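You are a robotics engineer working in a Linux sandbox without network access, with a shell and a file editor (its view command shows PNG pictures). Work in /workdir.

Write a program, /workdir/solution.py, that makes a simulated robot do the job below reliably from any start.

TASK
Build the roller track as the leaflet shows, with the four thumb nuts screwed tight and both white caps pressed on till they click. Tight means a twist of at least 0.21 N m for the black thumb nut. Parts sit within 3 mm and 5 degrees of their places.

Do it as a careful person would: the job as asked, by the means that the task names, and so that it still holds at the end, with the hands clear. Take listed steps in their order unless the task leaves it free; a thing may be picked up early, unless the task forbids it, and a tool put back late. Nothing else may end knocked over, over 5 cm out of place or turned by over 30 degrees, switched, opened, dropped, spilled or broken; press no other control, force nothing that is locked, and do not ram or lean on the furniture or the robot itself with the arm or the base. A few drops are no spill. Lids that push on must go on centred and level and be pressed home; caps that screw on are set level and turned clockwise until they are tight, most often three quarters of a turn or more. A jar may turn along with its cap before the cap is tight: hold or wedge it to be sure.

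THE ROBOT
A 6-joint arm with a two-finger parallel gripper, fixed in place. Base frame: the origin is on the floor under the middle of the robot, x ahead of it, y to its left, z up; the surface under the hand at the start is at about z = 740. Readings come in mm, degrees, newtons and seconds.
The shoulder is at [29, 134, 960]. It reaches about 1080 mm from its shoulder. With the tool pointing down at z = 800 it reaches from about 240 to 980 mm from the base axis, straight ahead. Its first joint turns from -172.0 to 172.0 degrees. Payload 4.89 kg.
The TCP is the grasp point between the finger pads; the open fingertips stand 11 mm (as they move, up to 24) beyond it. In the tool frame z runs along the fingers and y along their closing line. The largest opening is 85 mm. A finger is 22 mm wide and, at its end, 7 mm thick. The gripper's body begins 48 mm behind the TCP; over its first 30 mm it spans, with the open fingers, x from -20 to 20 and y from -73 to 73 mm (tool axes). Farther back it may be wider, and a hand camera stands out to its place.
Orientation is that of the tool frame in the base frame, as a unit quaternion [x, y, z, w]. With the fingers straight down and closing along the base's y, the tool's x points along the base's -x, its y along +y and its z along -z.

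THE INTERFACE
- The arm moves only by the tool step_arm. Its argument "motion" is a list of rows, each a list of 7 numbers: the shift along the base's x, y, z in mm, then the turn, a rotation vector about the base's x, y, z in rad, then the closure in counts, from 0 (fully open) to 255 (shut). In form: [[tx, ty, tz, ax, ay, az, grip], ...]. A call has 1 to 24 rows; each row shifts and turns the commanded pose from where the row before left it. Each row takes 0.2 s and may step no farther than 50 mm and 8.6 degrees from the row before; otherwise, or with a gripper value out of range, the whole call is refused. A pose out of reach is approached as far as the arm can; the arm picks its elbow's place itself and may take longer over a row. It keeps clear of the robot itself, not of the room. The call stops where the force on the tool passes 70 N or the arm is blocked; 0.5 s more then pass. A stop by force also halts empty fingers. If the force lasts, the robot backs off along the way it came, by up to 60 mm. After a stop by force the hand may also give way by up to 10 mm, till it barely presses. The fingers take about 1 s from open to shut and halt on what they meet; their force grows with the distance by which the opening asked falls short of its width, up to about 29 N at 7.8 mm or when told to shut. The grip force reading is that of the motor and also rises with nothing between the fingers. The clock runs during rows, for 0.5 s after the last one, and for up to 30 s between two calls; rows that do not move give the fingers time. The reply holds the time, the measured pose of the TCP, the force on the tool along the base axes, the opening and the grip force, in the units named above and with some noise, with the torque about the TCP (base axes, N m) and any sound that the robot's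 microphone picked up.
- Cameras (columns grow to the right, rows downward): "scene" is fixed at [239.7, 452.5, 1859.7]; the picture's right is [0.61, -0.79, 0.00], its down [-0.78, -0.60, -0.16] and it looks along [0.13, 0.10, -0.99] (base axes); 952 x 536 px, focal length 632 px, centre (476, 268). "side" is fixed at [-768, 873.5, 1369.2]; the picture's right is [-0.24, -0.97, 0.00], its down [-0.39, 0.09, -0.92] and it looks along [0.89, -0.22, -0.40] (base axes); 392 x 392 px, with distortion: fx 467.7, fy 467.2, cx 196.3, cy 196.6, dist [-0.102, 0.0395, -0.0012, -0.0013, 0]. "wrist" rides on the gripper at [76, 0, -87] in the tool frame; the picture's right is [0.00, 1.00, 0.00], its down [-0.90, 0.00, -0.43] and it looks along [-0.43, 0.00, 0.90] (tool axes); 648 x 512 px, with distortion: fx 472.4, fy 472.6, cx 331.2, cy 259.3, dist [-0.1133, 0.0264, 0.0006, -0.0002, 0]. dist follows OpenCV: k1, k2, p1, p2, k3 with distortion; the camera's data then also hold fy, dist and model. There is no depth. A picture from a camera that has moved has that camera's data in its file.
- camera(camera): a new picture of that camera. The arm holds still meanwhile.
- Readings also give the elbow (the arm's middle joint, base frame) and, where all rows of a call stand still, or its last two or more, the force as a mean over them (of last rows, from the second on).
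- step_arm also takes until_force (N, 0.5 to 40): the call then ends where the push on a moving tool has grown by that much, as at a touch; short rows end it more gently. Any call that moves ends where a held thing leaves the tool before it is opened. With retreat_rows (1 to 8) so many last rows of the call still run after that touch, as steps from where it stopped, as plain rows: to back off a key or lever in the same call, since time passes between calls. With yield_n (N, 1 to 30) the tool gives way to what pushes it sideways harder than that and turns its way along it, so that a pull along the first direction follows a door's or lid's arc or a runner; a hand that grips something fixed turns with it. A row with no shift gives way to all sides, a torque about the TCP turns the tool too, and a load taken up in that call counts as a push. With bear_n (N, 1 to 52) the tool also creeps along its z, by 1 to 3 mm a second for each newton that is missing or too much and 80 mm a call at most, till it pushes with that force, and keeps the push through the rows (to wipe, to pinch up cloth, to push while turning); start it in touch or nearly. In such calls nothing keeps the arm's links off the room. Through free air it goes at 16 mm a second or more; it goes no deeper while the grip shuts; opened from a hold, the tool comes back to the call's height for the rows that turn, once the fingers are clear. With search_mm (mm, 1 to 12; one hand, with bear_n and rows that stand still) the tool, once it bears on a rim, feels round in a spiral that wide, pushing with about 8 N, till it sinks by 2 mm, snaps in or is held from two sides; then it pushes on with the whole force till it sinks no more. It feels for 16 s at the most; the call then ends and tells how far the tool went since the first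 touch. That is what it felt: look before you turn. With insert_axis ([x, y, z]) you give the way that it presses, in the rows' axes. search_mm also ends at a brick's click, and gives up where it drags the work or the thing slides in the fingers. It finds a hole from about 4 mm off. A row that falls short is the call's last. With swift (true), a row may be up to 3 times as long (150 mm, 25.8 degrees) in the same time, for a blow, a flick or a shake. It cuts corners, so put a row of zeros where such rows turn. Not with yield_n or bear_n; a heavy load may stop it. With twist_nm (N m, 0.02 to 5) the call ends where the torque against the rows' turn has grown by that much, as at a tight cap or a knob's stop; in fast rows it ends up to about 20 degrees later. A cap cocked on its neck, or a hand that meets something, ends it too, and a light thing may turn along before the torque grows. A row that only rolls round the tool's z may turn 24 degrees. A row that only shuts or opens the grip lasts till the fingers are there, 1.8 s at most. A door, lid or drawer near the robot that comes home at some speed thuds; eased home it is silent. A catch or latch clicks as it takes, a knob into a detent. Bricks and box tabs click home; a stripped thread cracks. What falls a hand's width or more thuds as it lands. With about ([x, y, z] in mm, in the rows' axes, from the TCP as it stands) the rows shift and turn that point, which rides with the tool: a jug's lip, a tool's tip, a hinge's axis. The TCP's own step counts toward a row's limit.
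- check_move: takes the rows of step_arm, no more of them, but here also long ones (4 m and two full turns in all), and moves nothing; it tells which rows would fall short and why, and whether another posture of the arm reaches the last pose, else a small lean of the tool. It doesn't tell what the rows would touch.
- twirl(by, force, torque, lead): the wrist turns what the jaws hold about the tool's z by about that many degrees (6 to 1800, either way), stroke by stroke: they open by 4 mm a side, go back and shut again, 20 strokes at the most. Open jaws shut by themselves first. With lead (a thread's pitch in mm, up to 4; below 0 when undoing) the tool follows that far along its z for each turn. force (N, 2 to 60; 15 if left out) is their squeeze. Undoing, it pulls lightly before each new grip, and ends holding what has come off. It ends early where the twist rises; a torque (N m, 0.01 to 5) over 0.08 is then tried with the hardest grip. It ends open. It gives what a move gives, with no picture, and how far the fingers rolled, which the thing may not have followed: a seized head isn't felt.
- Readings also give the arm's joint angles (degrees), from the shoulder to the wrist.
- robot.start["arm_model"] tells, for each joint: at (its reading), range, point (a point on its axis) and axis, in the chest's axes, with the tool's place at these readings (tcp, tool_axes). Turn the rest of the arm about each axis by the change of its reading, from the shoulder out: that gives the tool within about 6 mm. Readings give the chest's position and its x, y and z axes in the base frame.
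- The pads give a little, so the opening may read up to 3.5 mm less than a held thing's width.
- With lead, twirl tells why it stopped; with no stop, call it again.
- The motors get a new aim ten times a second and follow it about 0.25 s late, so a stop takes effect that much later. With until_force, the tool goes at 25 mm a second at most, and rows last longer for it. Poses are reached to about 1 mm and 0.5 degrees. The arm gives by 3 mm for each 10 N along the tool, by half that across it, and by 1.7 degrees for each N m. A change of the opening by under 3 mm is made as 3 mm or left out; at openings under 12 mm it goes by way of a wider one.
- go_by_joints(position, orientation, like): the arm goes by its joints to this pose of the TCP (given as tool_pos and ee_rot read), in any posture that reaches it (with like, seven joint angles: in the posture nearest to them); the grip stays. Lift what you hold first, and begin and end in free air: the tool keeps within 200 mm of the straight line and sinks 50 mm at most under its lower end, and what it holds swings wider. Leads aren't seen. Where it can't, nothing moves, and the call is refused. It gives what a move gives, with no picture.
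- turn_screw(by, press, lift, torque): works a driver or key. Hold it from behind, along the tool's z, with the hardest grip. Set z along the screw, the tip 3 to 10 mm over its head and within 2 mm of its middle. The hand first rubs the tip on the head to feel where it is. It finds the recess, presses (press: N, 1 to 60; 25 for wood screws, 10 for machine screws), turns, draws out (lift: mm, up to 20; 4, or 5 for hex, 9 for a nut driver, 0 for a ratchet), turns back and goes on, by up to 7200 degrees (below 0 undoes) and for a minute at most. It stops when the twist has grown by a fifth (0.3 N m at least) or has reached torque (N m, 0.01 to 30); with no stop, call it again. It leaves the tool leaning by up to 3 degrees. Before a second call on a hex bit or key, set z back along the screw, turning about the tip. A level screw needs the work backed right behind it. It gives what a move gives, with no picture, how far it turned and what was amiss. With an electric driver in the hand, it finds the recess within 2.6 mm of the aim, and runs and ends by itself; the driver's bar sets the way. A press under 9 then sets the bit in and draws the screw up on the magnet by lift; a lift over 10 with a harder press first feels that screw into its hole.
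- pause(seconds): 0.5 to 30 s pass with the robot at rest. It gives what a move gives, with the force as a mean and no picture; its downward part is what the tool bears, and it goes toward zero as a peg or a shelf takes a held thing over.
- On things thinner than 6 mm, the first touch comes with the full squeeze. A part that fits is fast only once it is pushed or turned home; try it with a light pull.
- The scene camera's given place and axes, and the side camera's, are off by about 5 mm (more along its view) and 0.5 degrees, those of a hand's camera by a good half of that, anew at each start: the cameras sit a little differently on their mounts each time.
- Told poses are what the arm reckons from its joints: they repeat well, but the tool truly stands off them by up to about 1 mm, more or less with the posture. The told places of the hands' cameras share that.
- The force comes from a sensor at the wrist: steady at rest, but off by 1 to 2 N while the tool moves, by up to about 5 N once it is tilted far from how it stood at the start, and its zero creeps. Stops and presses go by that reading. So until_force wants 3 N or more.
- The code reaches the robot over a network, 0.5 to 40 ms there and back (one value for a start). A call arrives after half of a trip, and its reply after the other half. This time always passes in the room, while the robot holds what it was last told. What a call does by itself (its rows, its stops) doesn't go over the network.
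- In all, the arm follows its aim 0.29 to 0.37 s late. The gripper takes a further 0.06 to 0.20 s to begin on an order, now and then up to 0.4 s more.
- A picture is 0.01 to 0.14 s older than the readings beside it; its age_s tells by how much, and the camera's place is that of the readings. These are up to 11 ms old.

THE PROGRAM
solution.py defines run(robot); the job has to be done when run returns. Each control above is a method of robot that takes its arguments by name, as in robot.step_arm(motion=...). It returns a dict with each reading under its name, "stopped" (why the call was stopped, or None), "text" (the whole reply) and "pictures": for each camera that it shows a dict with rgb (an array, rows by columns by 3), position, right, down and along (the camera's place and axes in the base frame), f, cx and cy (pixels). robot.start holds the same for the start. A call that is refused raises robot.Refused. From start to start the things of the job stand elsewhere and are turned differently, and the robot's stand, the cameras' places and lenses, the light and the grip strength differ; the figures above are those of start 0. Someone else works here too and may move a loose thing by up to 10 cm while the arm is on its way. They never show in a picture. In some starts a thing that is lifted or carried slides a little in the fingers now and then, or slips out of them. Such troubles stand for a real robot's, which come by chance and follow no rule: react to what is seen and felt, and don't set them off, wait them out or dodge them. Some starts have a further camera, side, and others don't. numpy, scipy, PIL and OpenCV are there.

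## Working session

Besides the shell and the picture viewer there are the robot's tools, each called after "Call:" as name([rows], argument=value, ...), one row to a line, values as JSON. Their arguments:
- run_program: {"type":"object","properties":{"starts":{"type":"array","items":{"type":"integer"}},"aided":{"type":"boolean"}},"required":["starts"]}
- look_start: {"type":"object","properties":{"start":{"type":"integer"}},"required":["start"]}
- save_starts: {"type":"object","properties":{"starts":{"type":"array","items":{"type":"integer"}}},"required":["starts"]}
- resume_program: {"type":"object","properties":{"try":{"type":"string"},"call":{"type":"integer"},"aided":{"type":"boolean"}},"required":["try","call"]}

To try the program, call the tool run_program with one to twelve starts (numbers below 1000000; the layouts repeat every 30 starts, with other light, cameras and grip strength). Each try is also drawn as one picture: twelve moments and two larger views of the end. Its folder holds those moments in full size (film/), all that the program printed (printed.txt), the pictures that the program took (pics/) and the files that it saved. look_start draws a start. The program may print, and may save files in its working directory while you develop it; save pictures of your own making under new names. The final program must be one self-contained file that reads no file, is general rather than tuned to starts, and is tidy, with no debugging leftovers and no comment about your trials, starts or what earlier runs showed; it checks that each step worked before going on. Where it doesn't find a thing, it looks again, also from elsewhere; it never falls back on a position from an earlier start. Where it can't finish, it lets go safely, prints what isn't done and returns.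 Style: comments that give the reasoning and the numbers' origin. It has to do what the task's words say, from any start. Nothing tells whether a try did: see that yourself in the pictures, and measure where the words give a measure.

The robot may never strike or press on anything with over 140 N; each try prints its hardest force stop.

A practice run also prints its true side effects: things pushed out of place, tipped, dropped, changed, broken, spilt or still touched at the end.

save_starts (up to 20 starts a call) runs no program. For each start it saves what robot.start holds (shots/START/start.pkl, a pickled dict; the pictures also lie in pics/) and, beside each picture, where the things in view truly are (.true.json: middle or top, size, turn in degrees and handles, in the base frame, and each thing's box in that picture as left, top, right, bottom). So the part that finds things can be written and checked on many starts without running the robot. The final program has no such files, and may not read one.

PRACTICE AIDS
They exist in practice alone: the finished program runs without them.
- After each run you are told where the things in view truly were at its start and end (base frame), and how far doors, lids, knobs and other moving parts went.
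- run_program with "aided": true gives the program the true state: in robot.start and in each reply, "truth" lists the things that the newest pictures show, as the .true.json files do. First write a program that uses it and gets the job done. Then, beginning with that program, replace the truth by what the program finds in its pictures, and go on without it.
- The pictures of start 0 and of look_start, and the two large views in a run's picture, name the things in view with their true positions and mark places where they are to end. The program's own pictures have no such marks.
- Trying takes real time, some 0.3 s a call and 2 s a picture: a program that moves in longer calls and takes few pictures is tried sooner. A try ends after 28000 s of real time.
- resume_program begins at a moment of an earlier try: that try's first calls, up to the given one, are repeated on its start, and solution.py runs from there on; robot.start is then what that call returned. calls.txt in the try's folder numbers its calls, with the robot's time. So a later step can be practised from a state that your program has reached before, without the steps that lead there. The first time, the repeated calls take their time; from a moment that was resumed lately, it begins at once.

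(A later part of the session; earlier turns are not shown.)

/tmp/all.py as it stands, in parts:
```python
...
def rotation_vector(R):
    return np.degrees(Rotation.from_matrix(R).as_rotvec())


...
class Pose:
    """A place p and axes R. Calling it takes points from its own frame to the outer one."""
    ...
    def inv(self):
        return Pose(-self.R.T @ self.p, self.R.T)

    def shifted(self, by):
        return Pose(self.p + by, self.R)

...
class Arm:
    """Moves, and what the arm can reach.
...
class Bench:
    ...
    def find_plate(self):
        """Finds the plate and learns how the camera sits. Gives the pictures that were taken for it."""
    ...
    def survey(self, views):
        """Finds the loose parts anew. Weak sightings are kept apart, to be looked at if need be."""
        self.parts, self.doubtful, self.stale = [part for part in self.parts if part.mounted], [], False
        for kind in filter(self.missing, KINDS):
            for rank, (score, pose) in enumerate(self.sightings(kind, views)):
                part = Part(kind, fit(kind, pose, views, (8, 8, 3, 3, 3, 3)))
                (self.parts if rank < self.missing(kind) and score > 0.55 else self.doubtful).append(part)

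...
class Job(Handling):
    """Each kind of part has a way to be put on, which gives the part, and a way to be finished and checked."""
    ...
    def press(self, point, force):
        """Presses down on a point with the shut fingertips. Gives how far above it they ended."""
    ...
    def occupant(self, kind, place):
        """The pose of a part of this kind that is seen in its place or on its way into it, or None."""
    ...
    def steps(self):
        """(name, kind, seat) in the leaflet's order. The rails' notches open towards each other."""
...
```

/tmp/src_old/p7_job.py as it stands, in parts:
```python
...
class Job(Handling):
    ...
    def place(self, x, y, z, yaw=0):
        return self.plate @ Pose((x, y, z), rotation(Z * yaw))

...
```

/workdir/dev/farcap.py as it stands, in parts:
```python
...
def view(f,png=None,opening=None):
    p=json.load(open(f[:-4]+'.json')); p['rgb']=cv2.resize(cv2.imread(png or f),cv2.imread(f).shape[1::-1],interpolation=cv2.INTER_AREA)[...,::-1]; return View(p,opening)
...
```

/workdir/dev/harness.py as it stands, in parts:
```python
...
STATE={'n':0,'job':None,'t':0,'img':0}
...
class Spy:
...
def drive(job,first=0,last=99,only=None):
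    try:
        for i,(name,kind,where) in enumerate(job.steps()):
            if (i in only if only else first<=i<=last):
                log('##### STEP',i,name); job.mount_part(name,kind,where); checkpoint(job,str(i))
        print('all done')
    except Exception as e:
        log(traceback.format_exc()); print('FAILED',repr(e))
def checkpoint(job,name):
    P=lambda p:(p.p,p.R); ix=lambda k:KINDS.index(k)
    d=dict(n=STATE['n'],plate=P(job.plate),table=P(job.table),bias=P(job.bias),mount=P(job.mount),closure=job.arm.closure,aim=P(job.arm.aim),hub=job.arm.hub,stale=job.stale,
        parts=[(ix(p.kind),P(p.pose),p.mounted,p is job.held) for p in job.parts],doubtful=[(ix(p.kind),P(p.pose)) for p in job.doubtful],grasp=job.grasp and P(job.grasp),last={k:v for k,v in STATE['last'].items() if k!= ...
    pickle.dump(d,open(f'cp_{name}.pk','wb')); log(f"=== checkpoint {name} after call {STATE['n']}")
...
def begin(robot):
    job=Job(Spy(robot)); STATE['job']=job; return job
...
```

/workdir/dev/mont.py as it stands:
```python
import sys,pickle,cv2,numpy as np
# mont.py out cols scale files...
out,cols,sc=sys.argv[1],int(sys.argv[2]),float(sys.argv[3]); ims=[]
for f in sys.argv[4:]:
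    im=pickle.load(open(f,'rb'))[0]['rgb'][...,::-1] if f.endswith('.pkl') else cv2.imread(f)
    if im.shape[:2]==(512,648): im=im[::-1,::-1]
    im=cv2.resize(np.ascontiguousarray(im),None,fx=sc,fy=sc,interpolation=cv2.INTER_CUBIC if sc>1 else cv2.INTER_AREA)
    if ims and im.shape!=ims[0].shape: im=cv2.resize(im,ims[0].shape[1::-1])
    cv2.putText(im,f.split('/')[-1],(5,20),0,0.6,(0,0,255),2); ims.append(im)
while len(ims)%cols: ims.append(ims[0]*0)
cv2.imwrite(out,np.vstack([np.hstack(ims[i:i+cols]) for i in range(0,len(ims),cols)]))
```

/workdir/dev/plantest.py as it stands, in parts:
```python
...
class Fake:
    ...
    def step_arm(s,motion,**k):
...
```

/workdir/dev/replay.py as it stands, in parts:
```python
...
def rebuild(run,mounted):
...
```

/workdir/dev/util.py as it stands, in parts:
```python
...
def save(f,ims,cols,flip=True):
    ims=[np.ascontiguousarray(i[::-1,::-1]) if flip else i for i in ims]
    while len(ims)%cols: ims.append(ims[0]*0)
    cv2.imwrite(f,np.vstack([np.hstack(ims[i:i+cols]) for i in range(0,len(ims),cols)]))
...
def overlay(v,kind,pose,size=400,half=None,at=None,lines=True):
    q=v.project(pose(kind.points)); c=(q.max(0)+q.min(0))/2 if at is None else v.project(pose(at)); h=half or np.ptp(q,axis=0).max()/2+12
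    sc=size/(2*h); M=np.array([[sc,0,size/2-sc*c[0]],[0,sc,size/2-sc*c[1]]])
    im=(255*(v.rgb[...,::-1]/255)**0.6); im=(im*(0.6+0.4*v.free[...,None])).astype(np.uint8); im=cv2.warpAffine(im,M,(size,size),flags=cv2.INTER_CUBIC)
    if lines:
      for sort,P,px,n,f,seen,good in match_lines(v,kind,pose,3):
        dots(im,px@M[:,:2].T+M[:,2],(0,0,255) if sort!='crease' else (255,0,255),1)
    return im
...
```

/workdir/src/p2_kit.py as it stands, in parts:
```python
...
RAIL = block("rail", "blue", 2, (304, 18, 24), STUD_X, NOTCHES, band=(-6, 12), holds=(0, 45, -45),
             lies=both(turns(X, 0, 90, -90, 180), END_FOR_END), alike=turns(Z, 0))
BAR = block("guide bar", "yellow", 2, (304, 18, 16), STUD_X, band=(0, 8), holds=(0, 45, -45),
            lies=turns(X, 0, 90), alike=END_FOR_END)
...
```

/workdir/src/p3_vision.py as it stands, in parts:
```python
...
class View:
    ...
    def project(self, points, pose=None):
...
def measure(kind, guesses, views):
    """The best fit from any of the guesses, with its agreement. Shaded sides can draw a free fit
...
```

View /tmp/m.png

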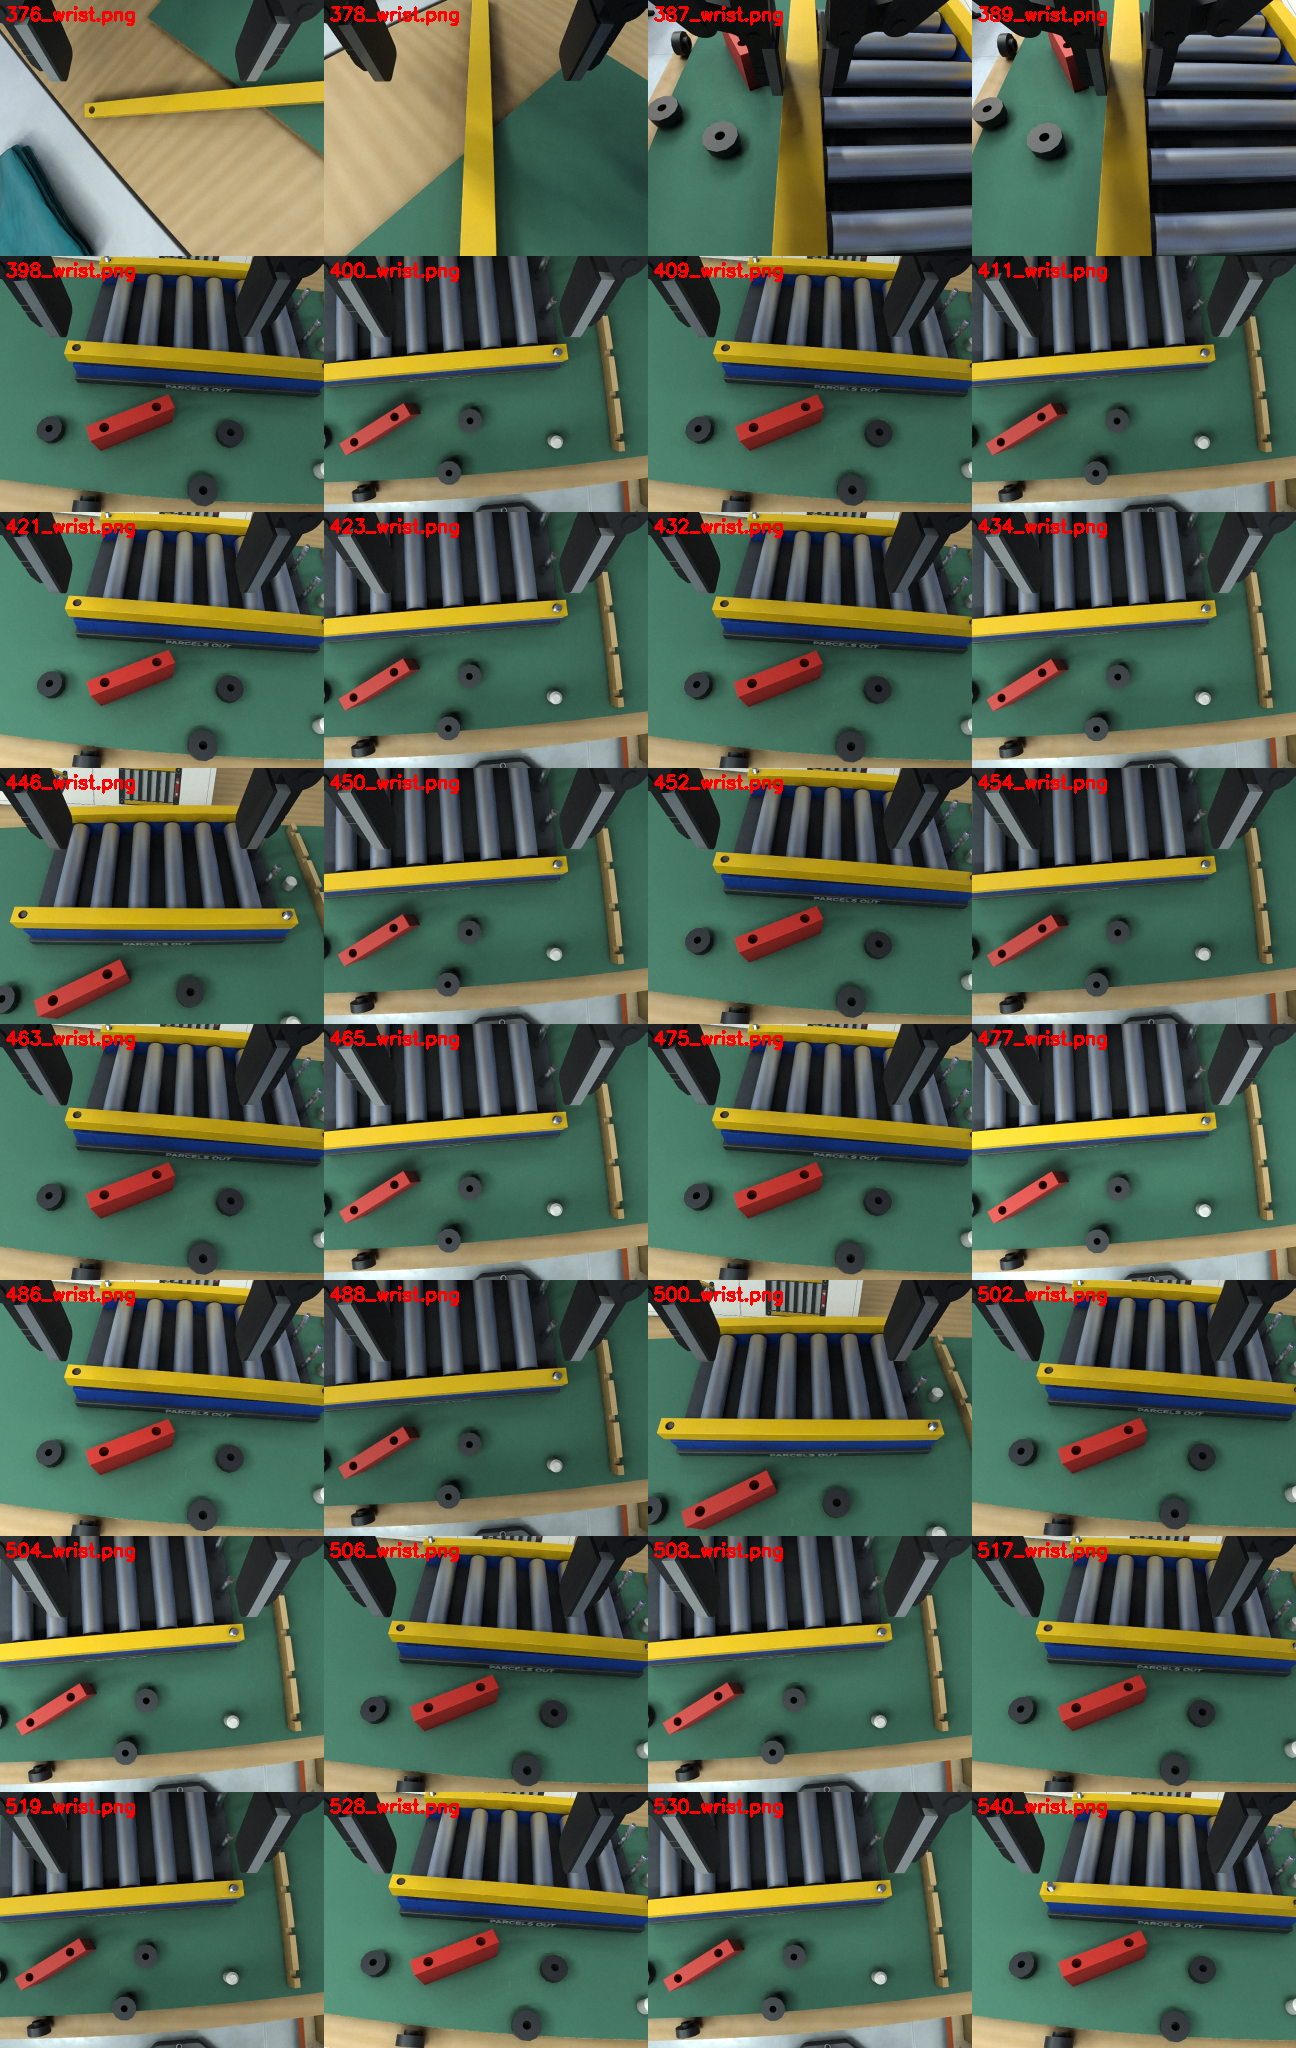

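```bash
cd /workdir; cat build; ls dev; cat dev/driver.py 2>/dev/null | head -120; sed -n 360,380p runs/038_start231/calls.txt; cat > /tmp/b231.py <<'EOF'
import sys; sys.path.insert(0,'/workdir/dev')
from replay import *
job=rebuild('038_start231',9); place=job.plate@job.steps()[9][2]
for a,b in ((398,400),(409,411),(421,423),(432,434),(463,465),(486,488),(517,519),(528,530),(540,542)):
    views=[job.view(a),job.view(b)]; job.close_views=lambda *x: views
    p=job.occupant(BAR,place); q=place.inv()@p
    print(a,np.round(q([[-140,0,0],[140,0,0]]),2).tolist(), np.round(rotation_vector(q.R),1))
ims=[]
for n in (398,421,486,528,540):
    v=job.view(n); c=v.project(job.plate([-140,-85,45])); M=np.array([[5,0,150-5*c[0]],[0,5,150-5*c[1]]])
    ims.append(cv2.warpAffine(v.rgb[...,::-1].astype(np.uint8),M,(300,300),flags=cv2.INTER_CUBIC)[::-1,::-1])
cv2.imwrite('/tmp/m.png',np.hstack(ims))
EOF
python3 /tmp/b231.py
```

```text
#!/bin/bash
# ./build final|dev : writes solution.py
cd /workdir
if [ "$1" = final ]; then cat src/p*.py > solution.py; else cp dev/driver.py solution.py; fi
python -m py_compile solution.py && awk 'length>120{print FILENAME": "FNR": too long"}' src/p*.py; wc -l solution.py
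__pycache__
base.py
cal.pk
caps.py
crop.py
driver.py
ends.py
fallen_x.py
farcap.py
geo.py
harness.py
mont.py
plantest.py
plates.pk
rect.py
replay.py
topple_x.py
unused.py
util.py
vis.py
import sys; sys.path.insert(0,'/workdir/dev')
from harness import *
def run(robot):
    job=begin(robot)
    job.survey(job.find_plate()); checkpoint(job,'survey')
    drive(job)
    snap(job,'end')
360 720.5 s step_arm
361 720.6 s camera
362 723.7 s step_arm
363 725.8 s step_arm
364 727.4 s step_arm
365 728.7 s step_arm
366 730.4 s step_arm
367 731.4 s step_arm
368 733.7 s step_arm
369 735.8 s step_arm
370 735.8 s camera
371 737.9 s step_arm
372 737.9 s camera
373 741.0 s step_arm
374 743.3 s step_arm
375 745.0 s step_arm
376 746.3 s step_arm
377 748.0 s step_arm
378 749.0 s step_arm
379 751.3 s step_arm
380 753.4 s step_arm
398 [[-140.63, -1.16, 10.81], [139.21, 0.29, 1.45]] [0.8 1.9 0.3]
409 [[-140.53, -0.56, 10.04], [139.3, 0.83, 0.52]] [0.9 2.  0.3]
421 [[-140.61, -0.79, 10.59], [139.22, 0.61, 1.02]] [0.9 2.  0.3]
432 [[-140.6, -1.03, 10.97], [139.23, 0.42, 1.26]] [0.9 2.  0.3]
463 [[-140.76, -0.76, 10.27], [139.08, 0.58, 0.82]] [0.8 1.9 0.3]
486 [[-140.82, -0.5, 9.87], [139.02, 0.75, 0.41]] [0.9 1.9 0.2]
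517 [[-140.43, -0.94, 10.48], [139.4, 0.45, 0.77]] [0.8 2.  0.3]
528 [[-140.8, -0.88, 10.41], [139.04, 0.31, 1.06]] [0.9 1.9 0.2]
540 [[-140.99, 0.04, -0.15], [139.01, 0.8, 0.18]] [ 0.9 -0.1  0.2]
```

View /tmp/m.png

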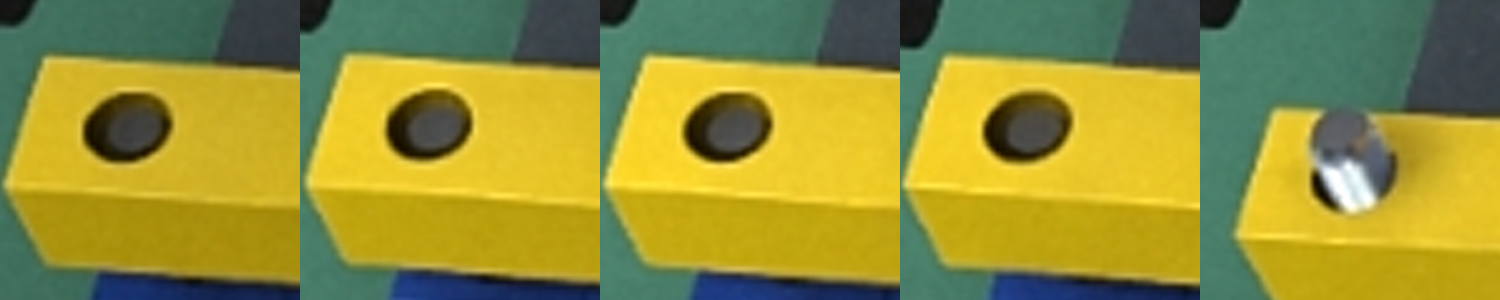

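```bash
cd /workdir; cat dev/harness.py; head -20 dev/util.py; grep -n camera runs/038_start231/calls.txt | sed -n 88,110p; sed -n 380,420p runs/038_start231/calls.txt | tr '\n' ';'; grep -l "not down in its place" runs/*/printed.txt runs/*/log.txt
```

```text
"""Development only: logs calls and fits, saves overlays and checkpoints."""
import sys; sys.path.insert(0,'/workdir/dev')
import util
from util import *
import traceback, copy, inspect as _inspect
LOG=open('log.txt','w',buffering=1)
T0=time.time()
STATE={'n':0,'job':None,'t':0,'img':0}
def log(*a): print(*a,file=LOG)
def say(*a): print(*a); log('!!!',*a)
util.print=say
def loc(p):
    j=STATE['job']; return j.table.inv()(p) if j is not None and j.table is not None else np.array(p)
def ploc(pose):
    j=STATE['job']; q=j.table.inv()@pose; return f'{q.p} {rotation_vector(q.R)}'
def short(t): return t.replace("the force on the tool changed by as much as was asked; the commanded pose now lies on the row's line, as far along as the tool got",'FORCE')[:500]
class Spy:
    def __init__(s,robot): s._r=robot; s.start=robot.start; s.Refused=robot.Refused
    def __getattr__(s,name):
        f=getattr(s._r,name)
        def call(**kw):
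            r=f(**kw); STATE['n']+=1
            if 'tool_pos' in r:
                STATE['t']=r.get('clock',0); STATE['last']=r
                o={k:v for k,v in kw.items() if k not in('motion','insert_axis')}
                j=STATE['job']; R=j.table.R if j is not None and j.table is not None else np.eye(3)
                extra=[l for l in r['text'].split('\n') if not l.startswith(('clock','tool_pos','ee_rot','ft_','opening','grip_force','joint angles','elbow','chest','joints allow','mean force'))]
                log(f"   #{STATE['n']} t{r['clock']:.0f}/{time.time()-T0:.0f} {name if name!='step_arm' else len(kw['motion'])} {o or ''} at {loc(r['tool_pos']).round(1)} F {(np.array(r.get('mean force',r['ft_force']))@R).round(1)} T {(np.array(r['ft_torque'])@R)} op {r['opening']}/{r['grip_force']:.0f} {short(' | '.join(extra))}")
            elif name=='camera' and kw['camera']=='wrist':
                STATE['pic']=STATE['n']; STATE['truth']=r.get('truth')
            return r
        return call
def dump(tag,kind,pose,views):
    STATE['img']+=1; os.makedirs('fits',exist_ok=True)
    ims=[overlay(v,kind,pose,420,half=min(330,np.ptp(v.project(pose(kind.points)),axis=0).max()/2+25)) for v in views[:4]]
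    save(f"fits/{STATE['n']:04d}_{tag}.jpg",ims,len(ims))
def true_line(kind,ref):
    if STATE.get('truth'):
        T=STATE['truth']; T=T['things'] if isinstance(T,dict) else T
        c=[t for t in T if kind.name in json.dumps(t)]
        if c:
            t=min(c,key=lambda t:np.linalg.norm(np.array(t['centre'])-ref.p))
            log('    TRUE-est (own axes)',ref.inv()(t['centre']).round(1),{k:v for k,v in t.items() if k not in('centre','box','name','size')})
_lk=util.likeliest
def likeliest_(kind,poses,views):
    poses=list(poses); sc,pose=_lk(kind,poses,views); fr=sys._getframe(1); who=fr.f_code.co_name
    if who=='measure': who=sys._getframe(2).f_code.co_name
    d=''
    ref=fr.f_locals.get('guess') if who=='has_slid' else fr.f_locals.get('there') if who=='take' else None
    if who=='glance': ref=STATE['job'].plate
    if ref is not None: e=ref.inv()@pose; d=f'd={e.p} {rotation_vector(e.R)}'
    log(f'  fit[{who}] {kind.name} {sc:.2f} {ploc(pose)} {d}'); dump(who,kind,pose,views)
    if kind is not BASE: true_line(kind,ref if who=='has_slid' else pose)
    return sc,pose
util.likeliest=likeliest_
def trace(cls,name,after=None):
    f=getattr(cls,name,None)
    if f is None: return
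    def g(self,*a,**k):
        t0=time.time(); log(f'> {name}',*[getattr(x,'name',None) or (x.kind.name if isinstance(x,Part) else x if isinstance(x,(int,float,str)) else '') for x in a])
        try: r=f(self,*a,**k)
        except Trouble as e: log(f'! {name}: {e}'); raise
        if after: log(f'< {name} [{time.time()-t0:.1f}s]',after(self,r,*a))
        return r
    setattr(cls,name,g)
trace(Bench,'find_plate',lambda s,r:f'{s.plate.p@rotation(-45*Z)} {rotation_vector(s.plate.R)} mount {s.mount.p} {rotation_vector(s.mount.R)}')
trace(Bench,'follow_plate',lambda s,r:ploc(s.plate))
trace(Bench,'inspect',lambda s,r,p:f'{r} {ploc(p.pose)}')
trace(Bench,'survey',lambda s,r,*a:'\n'+'\n'.join(f"     {'?' if p in s.doubtful else 'M' if p.mounted else ' '} {p.kind.name} {ploc(p.pose)}" for p in s.parts+s.doubtful))
trace(Handling,'plan',lambda s,r,*a: None if r is None else f'tool {loc((r[0]@r[1]).p)} tilt {tilt(r[0]@r[1],-Z):.0f} roll {s.arm.roll(r[0]@r[1]):.0f} pitch {tilt(r[1],-Z):.0f} grasp {r[1].p} margin {r[2]}')
for n in ('take','bring','let_go','restage','topple','recover','nudge'): trace(Handling,n)
for n in ('settle','peck','screw','click'): trace(Job,n)
trace(Job,'occupant',lambda s,r,*a:r and ploc(r))
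trace(Job,'press',lambda s,r,*a:r); trace(Job,'tighten',lambda s,r,*a:r); trace(Job,'stroke',lambda s,r,*a:(tilt(r[0],-Z),r[1][0],r[1][-1]))
def drive(job,first=0,last=99,only=None):
    try:
        for i,(name,kind,where) in enumerate(job.steps()):
            if (i in only if only else first<=i<=last):
                log('##### STEP',i,name); job.mount_part(name,kind,where); checkpoint(job,str(i))
        print('all done')
    except Exception as e:
        log(traceback.format_exc()); print('FAILED',repr(e))
def checkpoint(job,name):
    P=lambda p:(p.p,p.R); ix=lambda k:KINDS.index(k)
    d=dict(n=STATE['n'],plate=P(job.plate),table=P(job.table),bias=P(job.bias),mount=P(job.mount),closure=job.arm.closure,aim=P(job.arm.aim),hub=job.arm.hub,stale=job.stale,
        parts=[(ix(p.kind),P(p.pose),p.mounted,p is job.held) for p in job.parts],doubtful=[(ix(p.kind),P(p.pose)) for p in job.doubtful],grasp=job.grasp and P(job.grasp),last={k:v for k,v in STATE['last'].items() if k!='pictures'})
    pickle.dump(d,open(f'cp_{name}.pk','wb')); log(f"=== checkpoint {name} after call {STATE['n']}")
def restore(robot,f,cls=None):
    d=pickle.load(open(f,'rb')); spy=Spy(robot); STATE['last']=d['last']
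    spy.start={**d['last'],'chest position':np.zeros(3),'arm_model':{'point':[d['hub']]}}
    job=(cls or Job)(spy); STATE['job']=job; STATE['n']=d['n']
    job.plate,job.mount=Pose(*d['plate']),Pose(*d['mount']); job.arm.closure=d['closure']; job.arm.aim=Pose(*d['aim'])
    job.table=Pose(*d.get('table',d['plate'])); job.bias=Pose(*d['bias']) if 'bias' in d else Pose(); job.stale=d.get('stale',False)
    for k,p,m,h in d['parts']:
        part=Part(KINDS[k],Pose(*p)); part.mounted=m; job.parts.append(part)
        if h: job.held=part
    job.doubtful=[Part(KINDS[k],Pose(*p)) for k,p in d['doubtful']]; job.grasp=d['grasp'] and Pose(*d['grasp'])
    return job
def begin(robot):
    job=Job(Spy(robot)); STATE['job']=job; return job
def snap(job,name,cam='scene'):
    cv2.imwrite(name+'.png',job.robot.camera(camera=cam)['pictures'][cam]['rgb'][...,::-1])
import pickle,sys,glob,json,time,os
for _f in sorted(glob.glob('/workdir/src/p*.py')): exec(compile(open(_f).read(),_f,'exec'))
np.set_printoptions(suppress=True,precision=2,linewidth=200)
def load(f,opening=85.2,mount=Pose()):
    p,r=pickle.load(open(f,'rb')); return View(p,opening,mount)
def canvas(v,sc=2,g=0.7):
    return cv2.resize((255*(v.rgb[...,::-1]/255)**g).astype(np.uint8),None,fx=sc,fy=sc,interpolation=cv2.INTER_CUBIC)
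def dots(im,q,col,sc=2,r=1):
    for x,y in q:
        if abs(x)<2000 and abs(y)<2000: cv2.circle(im,(int(((x+.5)*sc-.5)*16),int(((y+.5)*sc-.5)*16)),r*16,col,-1,cv2.LINE_AA,4)
def save(f,ims,cols,flip=True):
    ims=[np.ascontiguousarray(i[::-1,::-1]) if flip else i for i in ims]
    while len(ims)%cols: ims.append(ims[0]*0)
    cv2.imwrite(f,np.vstack([np.hstack(ims[i:i+cols]) for i in range(0,len(ims),cols)]))
def truth(s): return json.load(open(f'/workdir/shots/{s%30}/pics/000_scene.true.json'))['things']
def overlay(v,kind,pose,size=400,half=None,at=None,lines=True):
    q=v.project(pose(kind.points)); c=(q.max(0)+q.min(0))/2 if at is None else v.project(pose(at)); h=half or np.ptp(q,axis=0).max()/2+12
    sc=size/(2*h); M=np.array([[sc,0,size/2-sc*c[0]],[0,sc,size/2-sc*c[1]]])
    im=(255*(v.rgb[...,::-1]/255)**0.6); im=(im*(0.6+0.4*v.free[...,None])).astype(np.uint8); im=cv2.warpAffine(im,M,(size,size),flags=cv2.INTER_CUBIC)
    if lines:
307:307 623.1 s camera
309:309 629.1 s camera
317:317 646.0 s camera
319:319 647.6 s camera
330:330 667.4 s camera
332:332 669.3 s camera
334:334 672.3 s camera
336:336 676.2 s camera
338:338 678.6 s camera
340:340 684.4 s camera
348:348 701.1 s camera
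350:350 702.7 s camera
359:359 718.4 s camera
361:361 720.6 s camera
370:370 735.8 s camera
372:372 737.9 s camera
381:381 753.4 s camera
383:383 755.5 s camera
392:392 770.7 s camera
394:394 772.8 s camera
405:405 790.2 s camera
407:407 792.0 s camera
409:409 794.1 s camera
380 753.4 s step_arm;381 753.4 s camera;382 755.5 s step_arm;383 755.5 s camera;384 758.6 s step_arm;385 760.7 s step_arm;386 762.3 s step_arm;387 763.6 s step_arm;388 765.2 s step_arm;389 766.3 s step_arm;390 768.5 s step_arm;391 770.6 s step_arm;392 770.7 s camera;393 772.7 s step_arm;394 772.8 s camera;395 775.9 s step_arm;396 778.1 s step_arm;397 780.0 s step_arm;398 781.2 s step_arm;399 782.9 s step_arm;400 784.0 s step_arm;401 784.8 s step_arm;402 785.9 s step_arm;403 788.1 s step_arm;404 790.2 s step_arm;405 790.2 s camera;406 792.0 s step_arm;407 792.0 s camera;408 794.1 s step_arm;409 794.1 s camera;410 796.8 s step_arm;411 796.9 s camera;412 798.9 s step_arm;413 799.0 s camera;414 802.2 s step_arm;415 804.5 s step_arm;416 806.2 s step_arm;417 807.4 s step_arm;418 809.1 s step_arm;419 810.2 s step_arm;420 812.4 s step_arm;runs/022_start3/printed.txt
runs/022_start6/printed.txt
runs/022_start9/printed.txt
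runs/037_start186/printed.txt
runs/038_start231/printed.txt
runs/022_start3/log.txt
runs/022_start6/log.txt
runs/022_start9/log.txt
```

```bash
cd /workdir; cat runs/037_start186/printed.txt; cat > solution.py <<'EOF'
import sys; sys.path.insert(0,'/workdir/dev')
from harness import *
import replay
def run(robot):
    old=replay.rebuild('038_start231',9)
    spy=Spy(robot); r=robot.step_arm(motion=[[0,0,0,0,0,0,0]])
    spy.start={**r,'chest position':np.zeros(3),'arm_model':{'point':[old.arm.hub]}}
    job=Job(spy); STATE['job']=job
    job.plate=job.table=Pose(old.plate.p,old.plate.R); job.mount=Pose(old.mount.p,old.mount.R)
    place=job.plate@job.steps()[9][2]
    def show():
        p=job.occupant(BAR,place); q=place.inv()@p
        print(np.round(q([[-140,0,0],[140,0,0]]),2).tolist()); return q([-140,0,0])[2]
    show()
    for force,search in ((12,None),(25,None),(40,None),(12,2),(12,4)):
        bear=Arm.bear; job.arm.bear=lambda f: bear(job.arm,f,search)
        print(force,search,job.press(place([-117,0,8]),force))
        if show()<3: break
EOF
```

```text
far rail: the rail is not down in its place
far rail: the rail did not find the posts
The roller track is built.
```

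Call:
resume_program(try="038_start231", call=361)

```text
start 231: the program ran to its end; ended at 763 s after 27 calls; force stops 0; side effects: none; picture: runs/039_start231/film.png
truly, at the start (base frame, mm): notched rail middle [306.0, 759.0, 764.0], turned -135.0 degrees; guide bar middle [232.0, 840.0, 760.0], turned 45.0 degrees; notched rail middle [267.0, 798.0, 764.0], turned 45.0 degrees; guide bar middle [161.0, 962.0, 757.0], turned 89.0 degrees; track roller middle [581.0, 291.0, 766.0], turned 45.0 degrees; track roller middle [619.0, 330.0, 766.0], turned 45.0 degrees; track roller middle [658.0, 368.0, 766.0], turned 45.0 degrees; track roller middle [697.0, 407.0, 766.0], turned 45.0 degrees; track roller middle [736.0, 446.0, 766.0], turned 45.0 degrees; track roller middle [775.0, 485.0, 766.0], turned 45.0 degrees; end stop middle [340.0, 585.0, 775.0], turned 72.0 degrees; black thumb nut middle [264.0, 645.0, 760.0], turned 39.0 degrees; black thumb nut middle [252.0, 554.0, 755.0], turned 137.0 degrees; black thumb nut middle [351.0, 486.0, 760.0], turned 26.0 degrees; black thumb nut middle [416.0, 508.0, 760.0], turned -134.0 degrees; pin cap middle [466.0, 408.0, 760.0], turned -105.0 degrees
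truly, at the end (base frame, mm): notched rail middle [561.0, 703.0, 778.0], turned -45.0 degrees; guide bar middle [562.0, 702.0, 798.0], turned 135.0 degrees; notched rail middle [441.0, 582.0, 778.0], turned 135.0 degrees; guide bar middle [440.0, 583.0, 798.0], turned 135.0 degrees; track roller middle [422.0, 722.0, 782.0], turned 135.0 degrees; track roller middle [454.0, 690.0, 782.0], turned 135.0 degrees; track roller middle [486.0, 659.0, 782.0], turned 135.0 degrees; track roller middle [517.0, 627.0, 782.0], turned 135.0 degrees; track roller middle [549.0, 595.0, 782.0], turned 135.0 degrees; track roller middle [581.0, 563.0, 782.0], turned 135.0 degrees; end stop middle [340.0, 585.0, 775.0], turned 72.0 degrees; black thumb nut middle [264.0, 645.0, 760.0], turned 39.0 degrees; black thumb nut middle [252.0, 554.0, 755.0], turned 137.0 degrees; black thumb nut middle [351.0, 487.0, 760.0], turned 26.0 degrees; black thumb nut middle [417.0, 508.0, 760.0], turned -134.0 degrees; pin cap middle [466.0, 408.0, 760.0], turned -105.0 degrees
[[-140.56, -0.76, 10.14], [139.28, 0.68, 0.71]]
12 None 9.45627114290653
[[-140.51, -0.9, 10.59], [139.32, 0.57, 0.91]]
25 None 9.656271142906576
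[[-141.02, -0.26, 0.42], [138.98, 0.58, 0.69]]
```

```bash
cd /workdir; grep -A9 "> press" runs/039_start231/log.txt | cut -c1-250 | tail -22; sed -i 's/((12,None),(25,None),(40,None),(12,2),(12,4))/((12,2),(12,4),(40,None))/' solution.py
```

```text
> press  12
   #5 t731/532 9  at [-117.   -84.7   83. ] F [ 0.5  1.4 -0.3] T [-0.2   0.13  0.01] op 85.2/0 
   #6 t734/534 2  at [-116.9  -84.7   82.7] F [ 1.   1.4 -0.2] T [-0.21  0.12  0.03] op 0.0/28 
   #7 t735/536 8 {'until_force': 4} at [-117.   -84.3   73.8] F [0.8 1.1 1.4] T [-0.19  0.13  0.03] op 0.0/28 stopped in row 6: FORCE
   #8 t736/538 3 {'bear_n': 12} at [-116.9  -84.3   73.6] F [ 1.6 -1.3 10.1] T [-0.23  0.18  0.01] op 0.0/28 
   #9 t738/540 5  at [-116.9  -84.5   98.5] F [ 0.5  0.7 -0.2] T [-0.11  0.07  0.01] op 0.0/28 
< press [10.5s] 9.45627114290653
> occupant guide bar 
   #10 t739/541 2  at [-116.9  -84.5   98.4] F [ 0.6  0.7 -0.1] T [-0.11  0.08  0.  ] op 0.0/28 
   #11 t741/542 2  at [-117.5  -84.5   98.4] F [ 0.6  0.5 -0.1] T [-0.04  0.06  0.01] op 85.2/0 
--
> press  25
   #16 t749/549 9  at [-116.9  -84.    83.7] F [0.2 1.5 0.1] T [-0.17  0.06  0.01] op 85.2/0 
   #17 t751/550 2  at [-116.7  -83.9   83.8] F [0.4 1.1 0.2] T [-0.18  0.01  0.01] op 0.0/28 
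   #18 t753/551 8 {'until_force': 4} at [-116.8  -84.8   74.1] F [0.6 0.7 1.3] T [-0.13  0.08  0.02] op 0.0/28 stopped in row 6: FORCE
   #19 t754/553 3 {'bear_n': 25} at [-116.7  -84.9   73.8] F [ 1.9 -3.8 18. ] T [-0.3   0.18  0.02] op 0.0/29 
   #20 t756/555 5  at [-116.8  -84.7   91.8] F [ 1.   0.6 -0.1] T [-0.08  0.13  0.  ] op 0.0/28 
< press [7.9s] 9.656271142906576
> occupant guide bar 
   #21 t757/556 2  at [-116.9  -84.8   95.9] F [0.5 0.5 0.6] T [-0.07  0.06  0.01] op 0.0/29 
   #22 t759/557 2  at [-116.9  -84.8   95.9] F [0.5 0.5 0.5] T [-0.07  0.06  0.01] op 85.2/0 
```

Call:
resume_program(try="038_start231", call=361)

```text
start 231: the program ran to its end; ended at 749 s after 16 calls; force stops 0; side effects: none; picture: runs/040_start231/film.png
truly, at the start (base frame, mm): notched rail middle [306.0, 759.0, 764.0], turned -135.0 degrees; guide bar middle [232.0, 840.0, 760.0], turned 45.0 degrees; notched rail middle [267.0, 798.0, 764.0], turned 45.0 degrees; guide bar middle [161.0, 962.0, 757.0], turned 89.0 degrees; track roller middle [581.0, 291.0, 766.0], turned 45.0 degrees; track roller middle [619.0, 330.0, 766.0], turned 45.0 degrees; track roller middle [658.0, 368.0, 766.0], turned 45.0 degrees; track roller middle [697.0, 407.0, 766.0], turned 45.0 degrees; track roller middle [736.0, 446.0, 766.0], turned 45.0 degrees; track roller middle [775.0, 485.0, 766.0], turned 45.0 degrees; end stop middle [340.0, 585.0, 775.0], turned 72.0 degrees; black thumb nut middle [264.0, 645.0, 760.0], turned 39.0 degrees; black thumb nut middle [252.0, 554.0, 755.0], turned 137.0 degrees; black thumb nut middle [351.0, 486.0, 760.0], turned 26.0 degrees; black thumb nut middle [416.0, 508.0, 760.0], turned -134.0 degrees; pin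 cap middle [466.0, 408.0, 760.0], turned -105.0 degrees
truly, at the end (base frame, mm): notched rail middle [561.0, 703.0, 778.0], turned -45.0 degrees; guide bar middle [562.0, 702.0, 798.0], turned 135.0 degrees; notched rail middle [441.0, 582.0, 778.0], turned 135.0 degrees; guide bar middle [440.0, 583.0, 798.0], turned 135.0 degrees; track roller middle [422.0, 722.0, 782.0], turned 135.0 degrees; track roller middle [454.0, 690.0, 782.0], turned 135.0 degrees; track roller middle [486.0, 659.0, 782.0], turned 135.0 degrees; track roller middle [517.0, 627.0, 782.0], turned 135.0 degrees; track roller middle [549.0, 595.0, 782.0], turned 135.0 degrees; track roller middle [581.0, 563.0, 782.0], turned 135.0 degrees; end stop middle [340.0, 585.0, 775.0], turned 72.0 degrees; black thumb nut middle [264.0, 645.0, 760.0], turned 39.0 degrees; black thumb nut middle [252.0, 554.0, 755.0], turned 137.0 degrees; black thumb nut middle [351.0, 487.0, 760.0], turned 26.0 degrees; black thumb nut middle [417.0, 508.0, 760.0], turned -134.0 degrees; pin cap middle [466.0, 408.0, 760.0], turned -105.0 degrees
[[-140.61, -0.76, 10.73], [139.23, 0.72, 1.24]]
12 2 -0.14372885709349248
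[[-141.26, 0.16, -0.76], [138.74, 1.0, -0.46]]
```

```bash
cd /workdir; cp /tmp/final_038.py solution.py; P=runs/037_start186/pics; ls $P | grep wrist.png | sort -n | sed -n 13,60p | tr '\n' ' '; python3 dev/mont.py /tmp/m.png 6 0.4 $(ls $P | grep wrist.png | sort -n | sed -n 14,55p | sed "s#^#$P/#")
```

```text
037_wrist.png 040_wrist.png 042_wrist.png 046_wrist.png 049_wrist.png 059_wrist.png 061_wrist.png 063_wrist.png 082_wrist.png 085_wrist.png 089_wrist.png 095_wrist.png 098_wrist.png 101_wrist.png 105_wrist.png 109_wrist.png 111_wrist.png 113_wrist.png 115_wrist.png 117_wrist.png 120_wrist.png 123_wrist.png 125_wrist.png 128_wrist.png 131_wrist.png 140_wrist.png 142_wrist.png 144_wrist.png 206_wrist.png 208_wrist.png 212_wrist.png 215_wrist.png 219_wrist.png 222_wrist.png 226_wrist.png 230_wrist.png 232_wrist.png 234_wrist.png 236_wrist.png 238_wrist.png 240_wrist.png 242_wrist.png 245_wrist.png 247_wrist.png 250_wrist.png 253_wrist.png 261_wrist.png 263_wrist.png 
```

View /tmp/m.png

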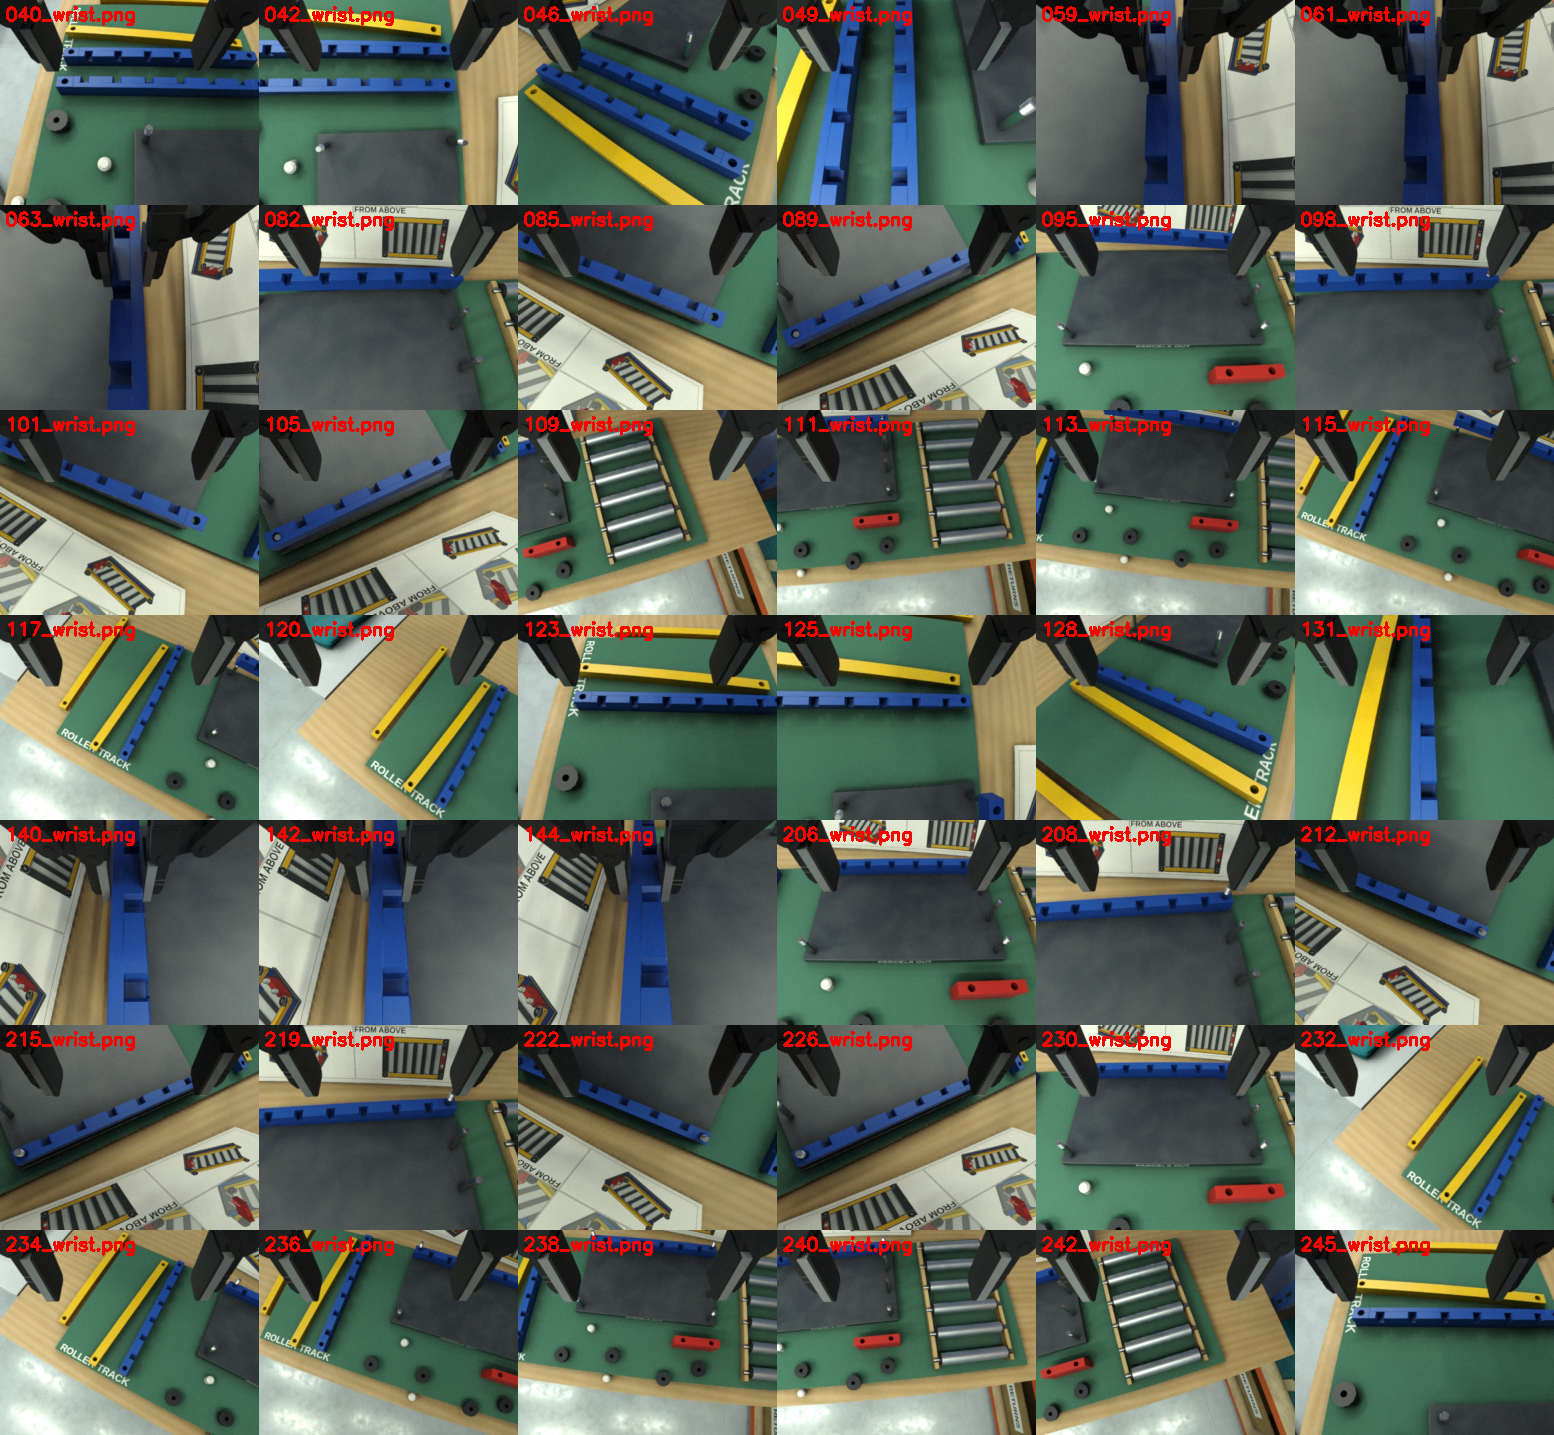

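```bash
cd /workdir; cat > solution.py <<'EOF'
import sys; sys.path.insert(0,'/workdir/dev')
from harness import *
def run(robot):
    job=begin(robot)
    job.survey(job.find_plate()); checkpoint(job,'survey')
    drive(job,0,0)
EOF
cat > /tmp/r186.py <<'EOF'
import sys; sys.path.insert(0,'/workdir/dev')
from replay import *
job=rebuild('037_start186',0); place=job.plate@job.steps()[0][2]
ims=[]
for ns in ((82,85,89),(98,101,105)):
    views=[job.view(a) for a in ns]
    ag,p=measure(RAIL,[place.shifted(h*Z) for h in (0,15,30,45)],views); q=place.inv()@p
    print(ns,ag,np.round(q([[-140,0,0],[140,0,0]]),2).tolist(), np.round(rotation_vector(q.R),1))
    ims+=[overlay(v,RAIL,p,560,half=330) for v in views]
save('/tmp/m.png',ims,3)
EOF
python3 /tmp/r186.py
```

```text
(82, 85, 89) 0.8454423360169141 [[-140.49, 0.48, 22.9], [138.33, 5.0, 48.14]] [-4.9 -5.2  0.7]
(98, 101, 105) 0.8624880563260394 [[-140.77, 0.39, 23.22], [138.03, 5.09, 48.69]] [-4.8 -5.3  0.7]
```

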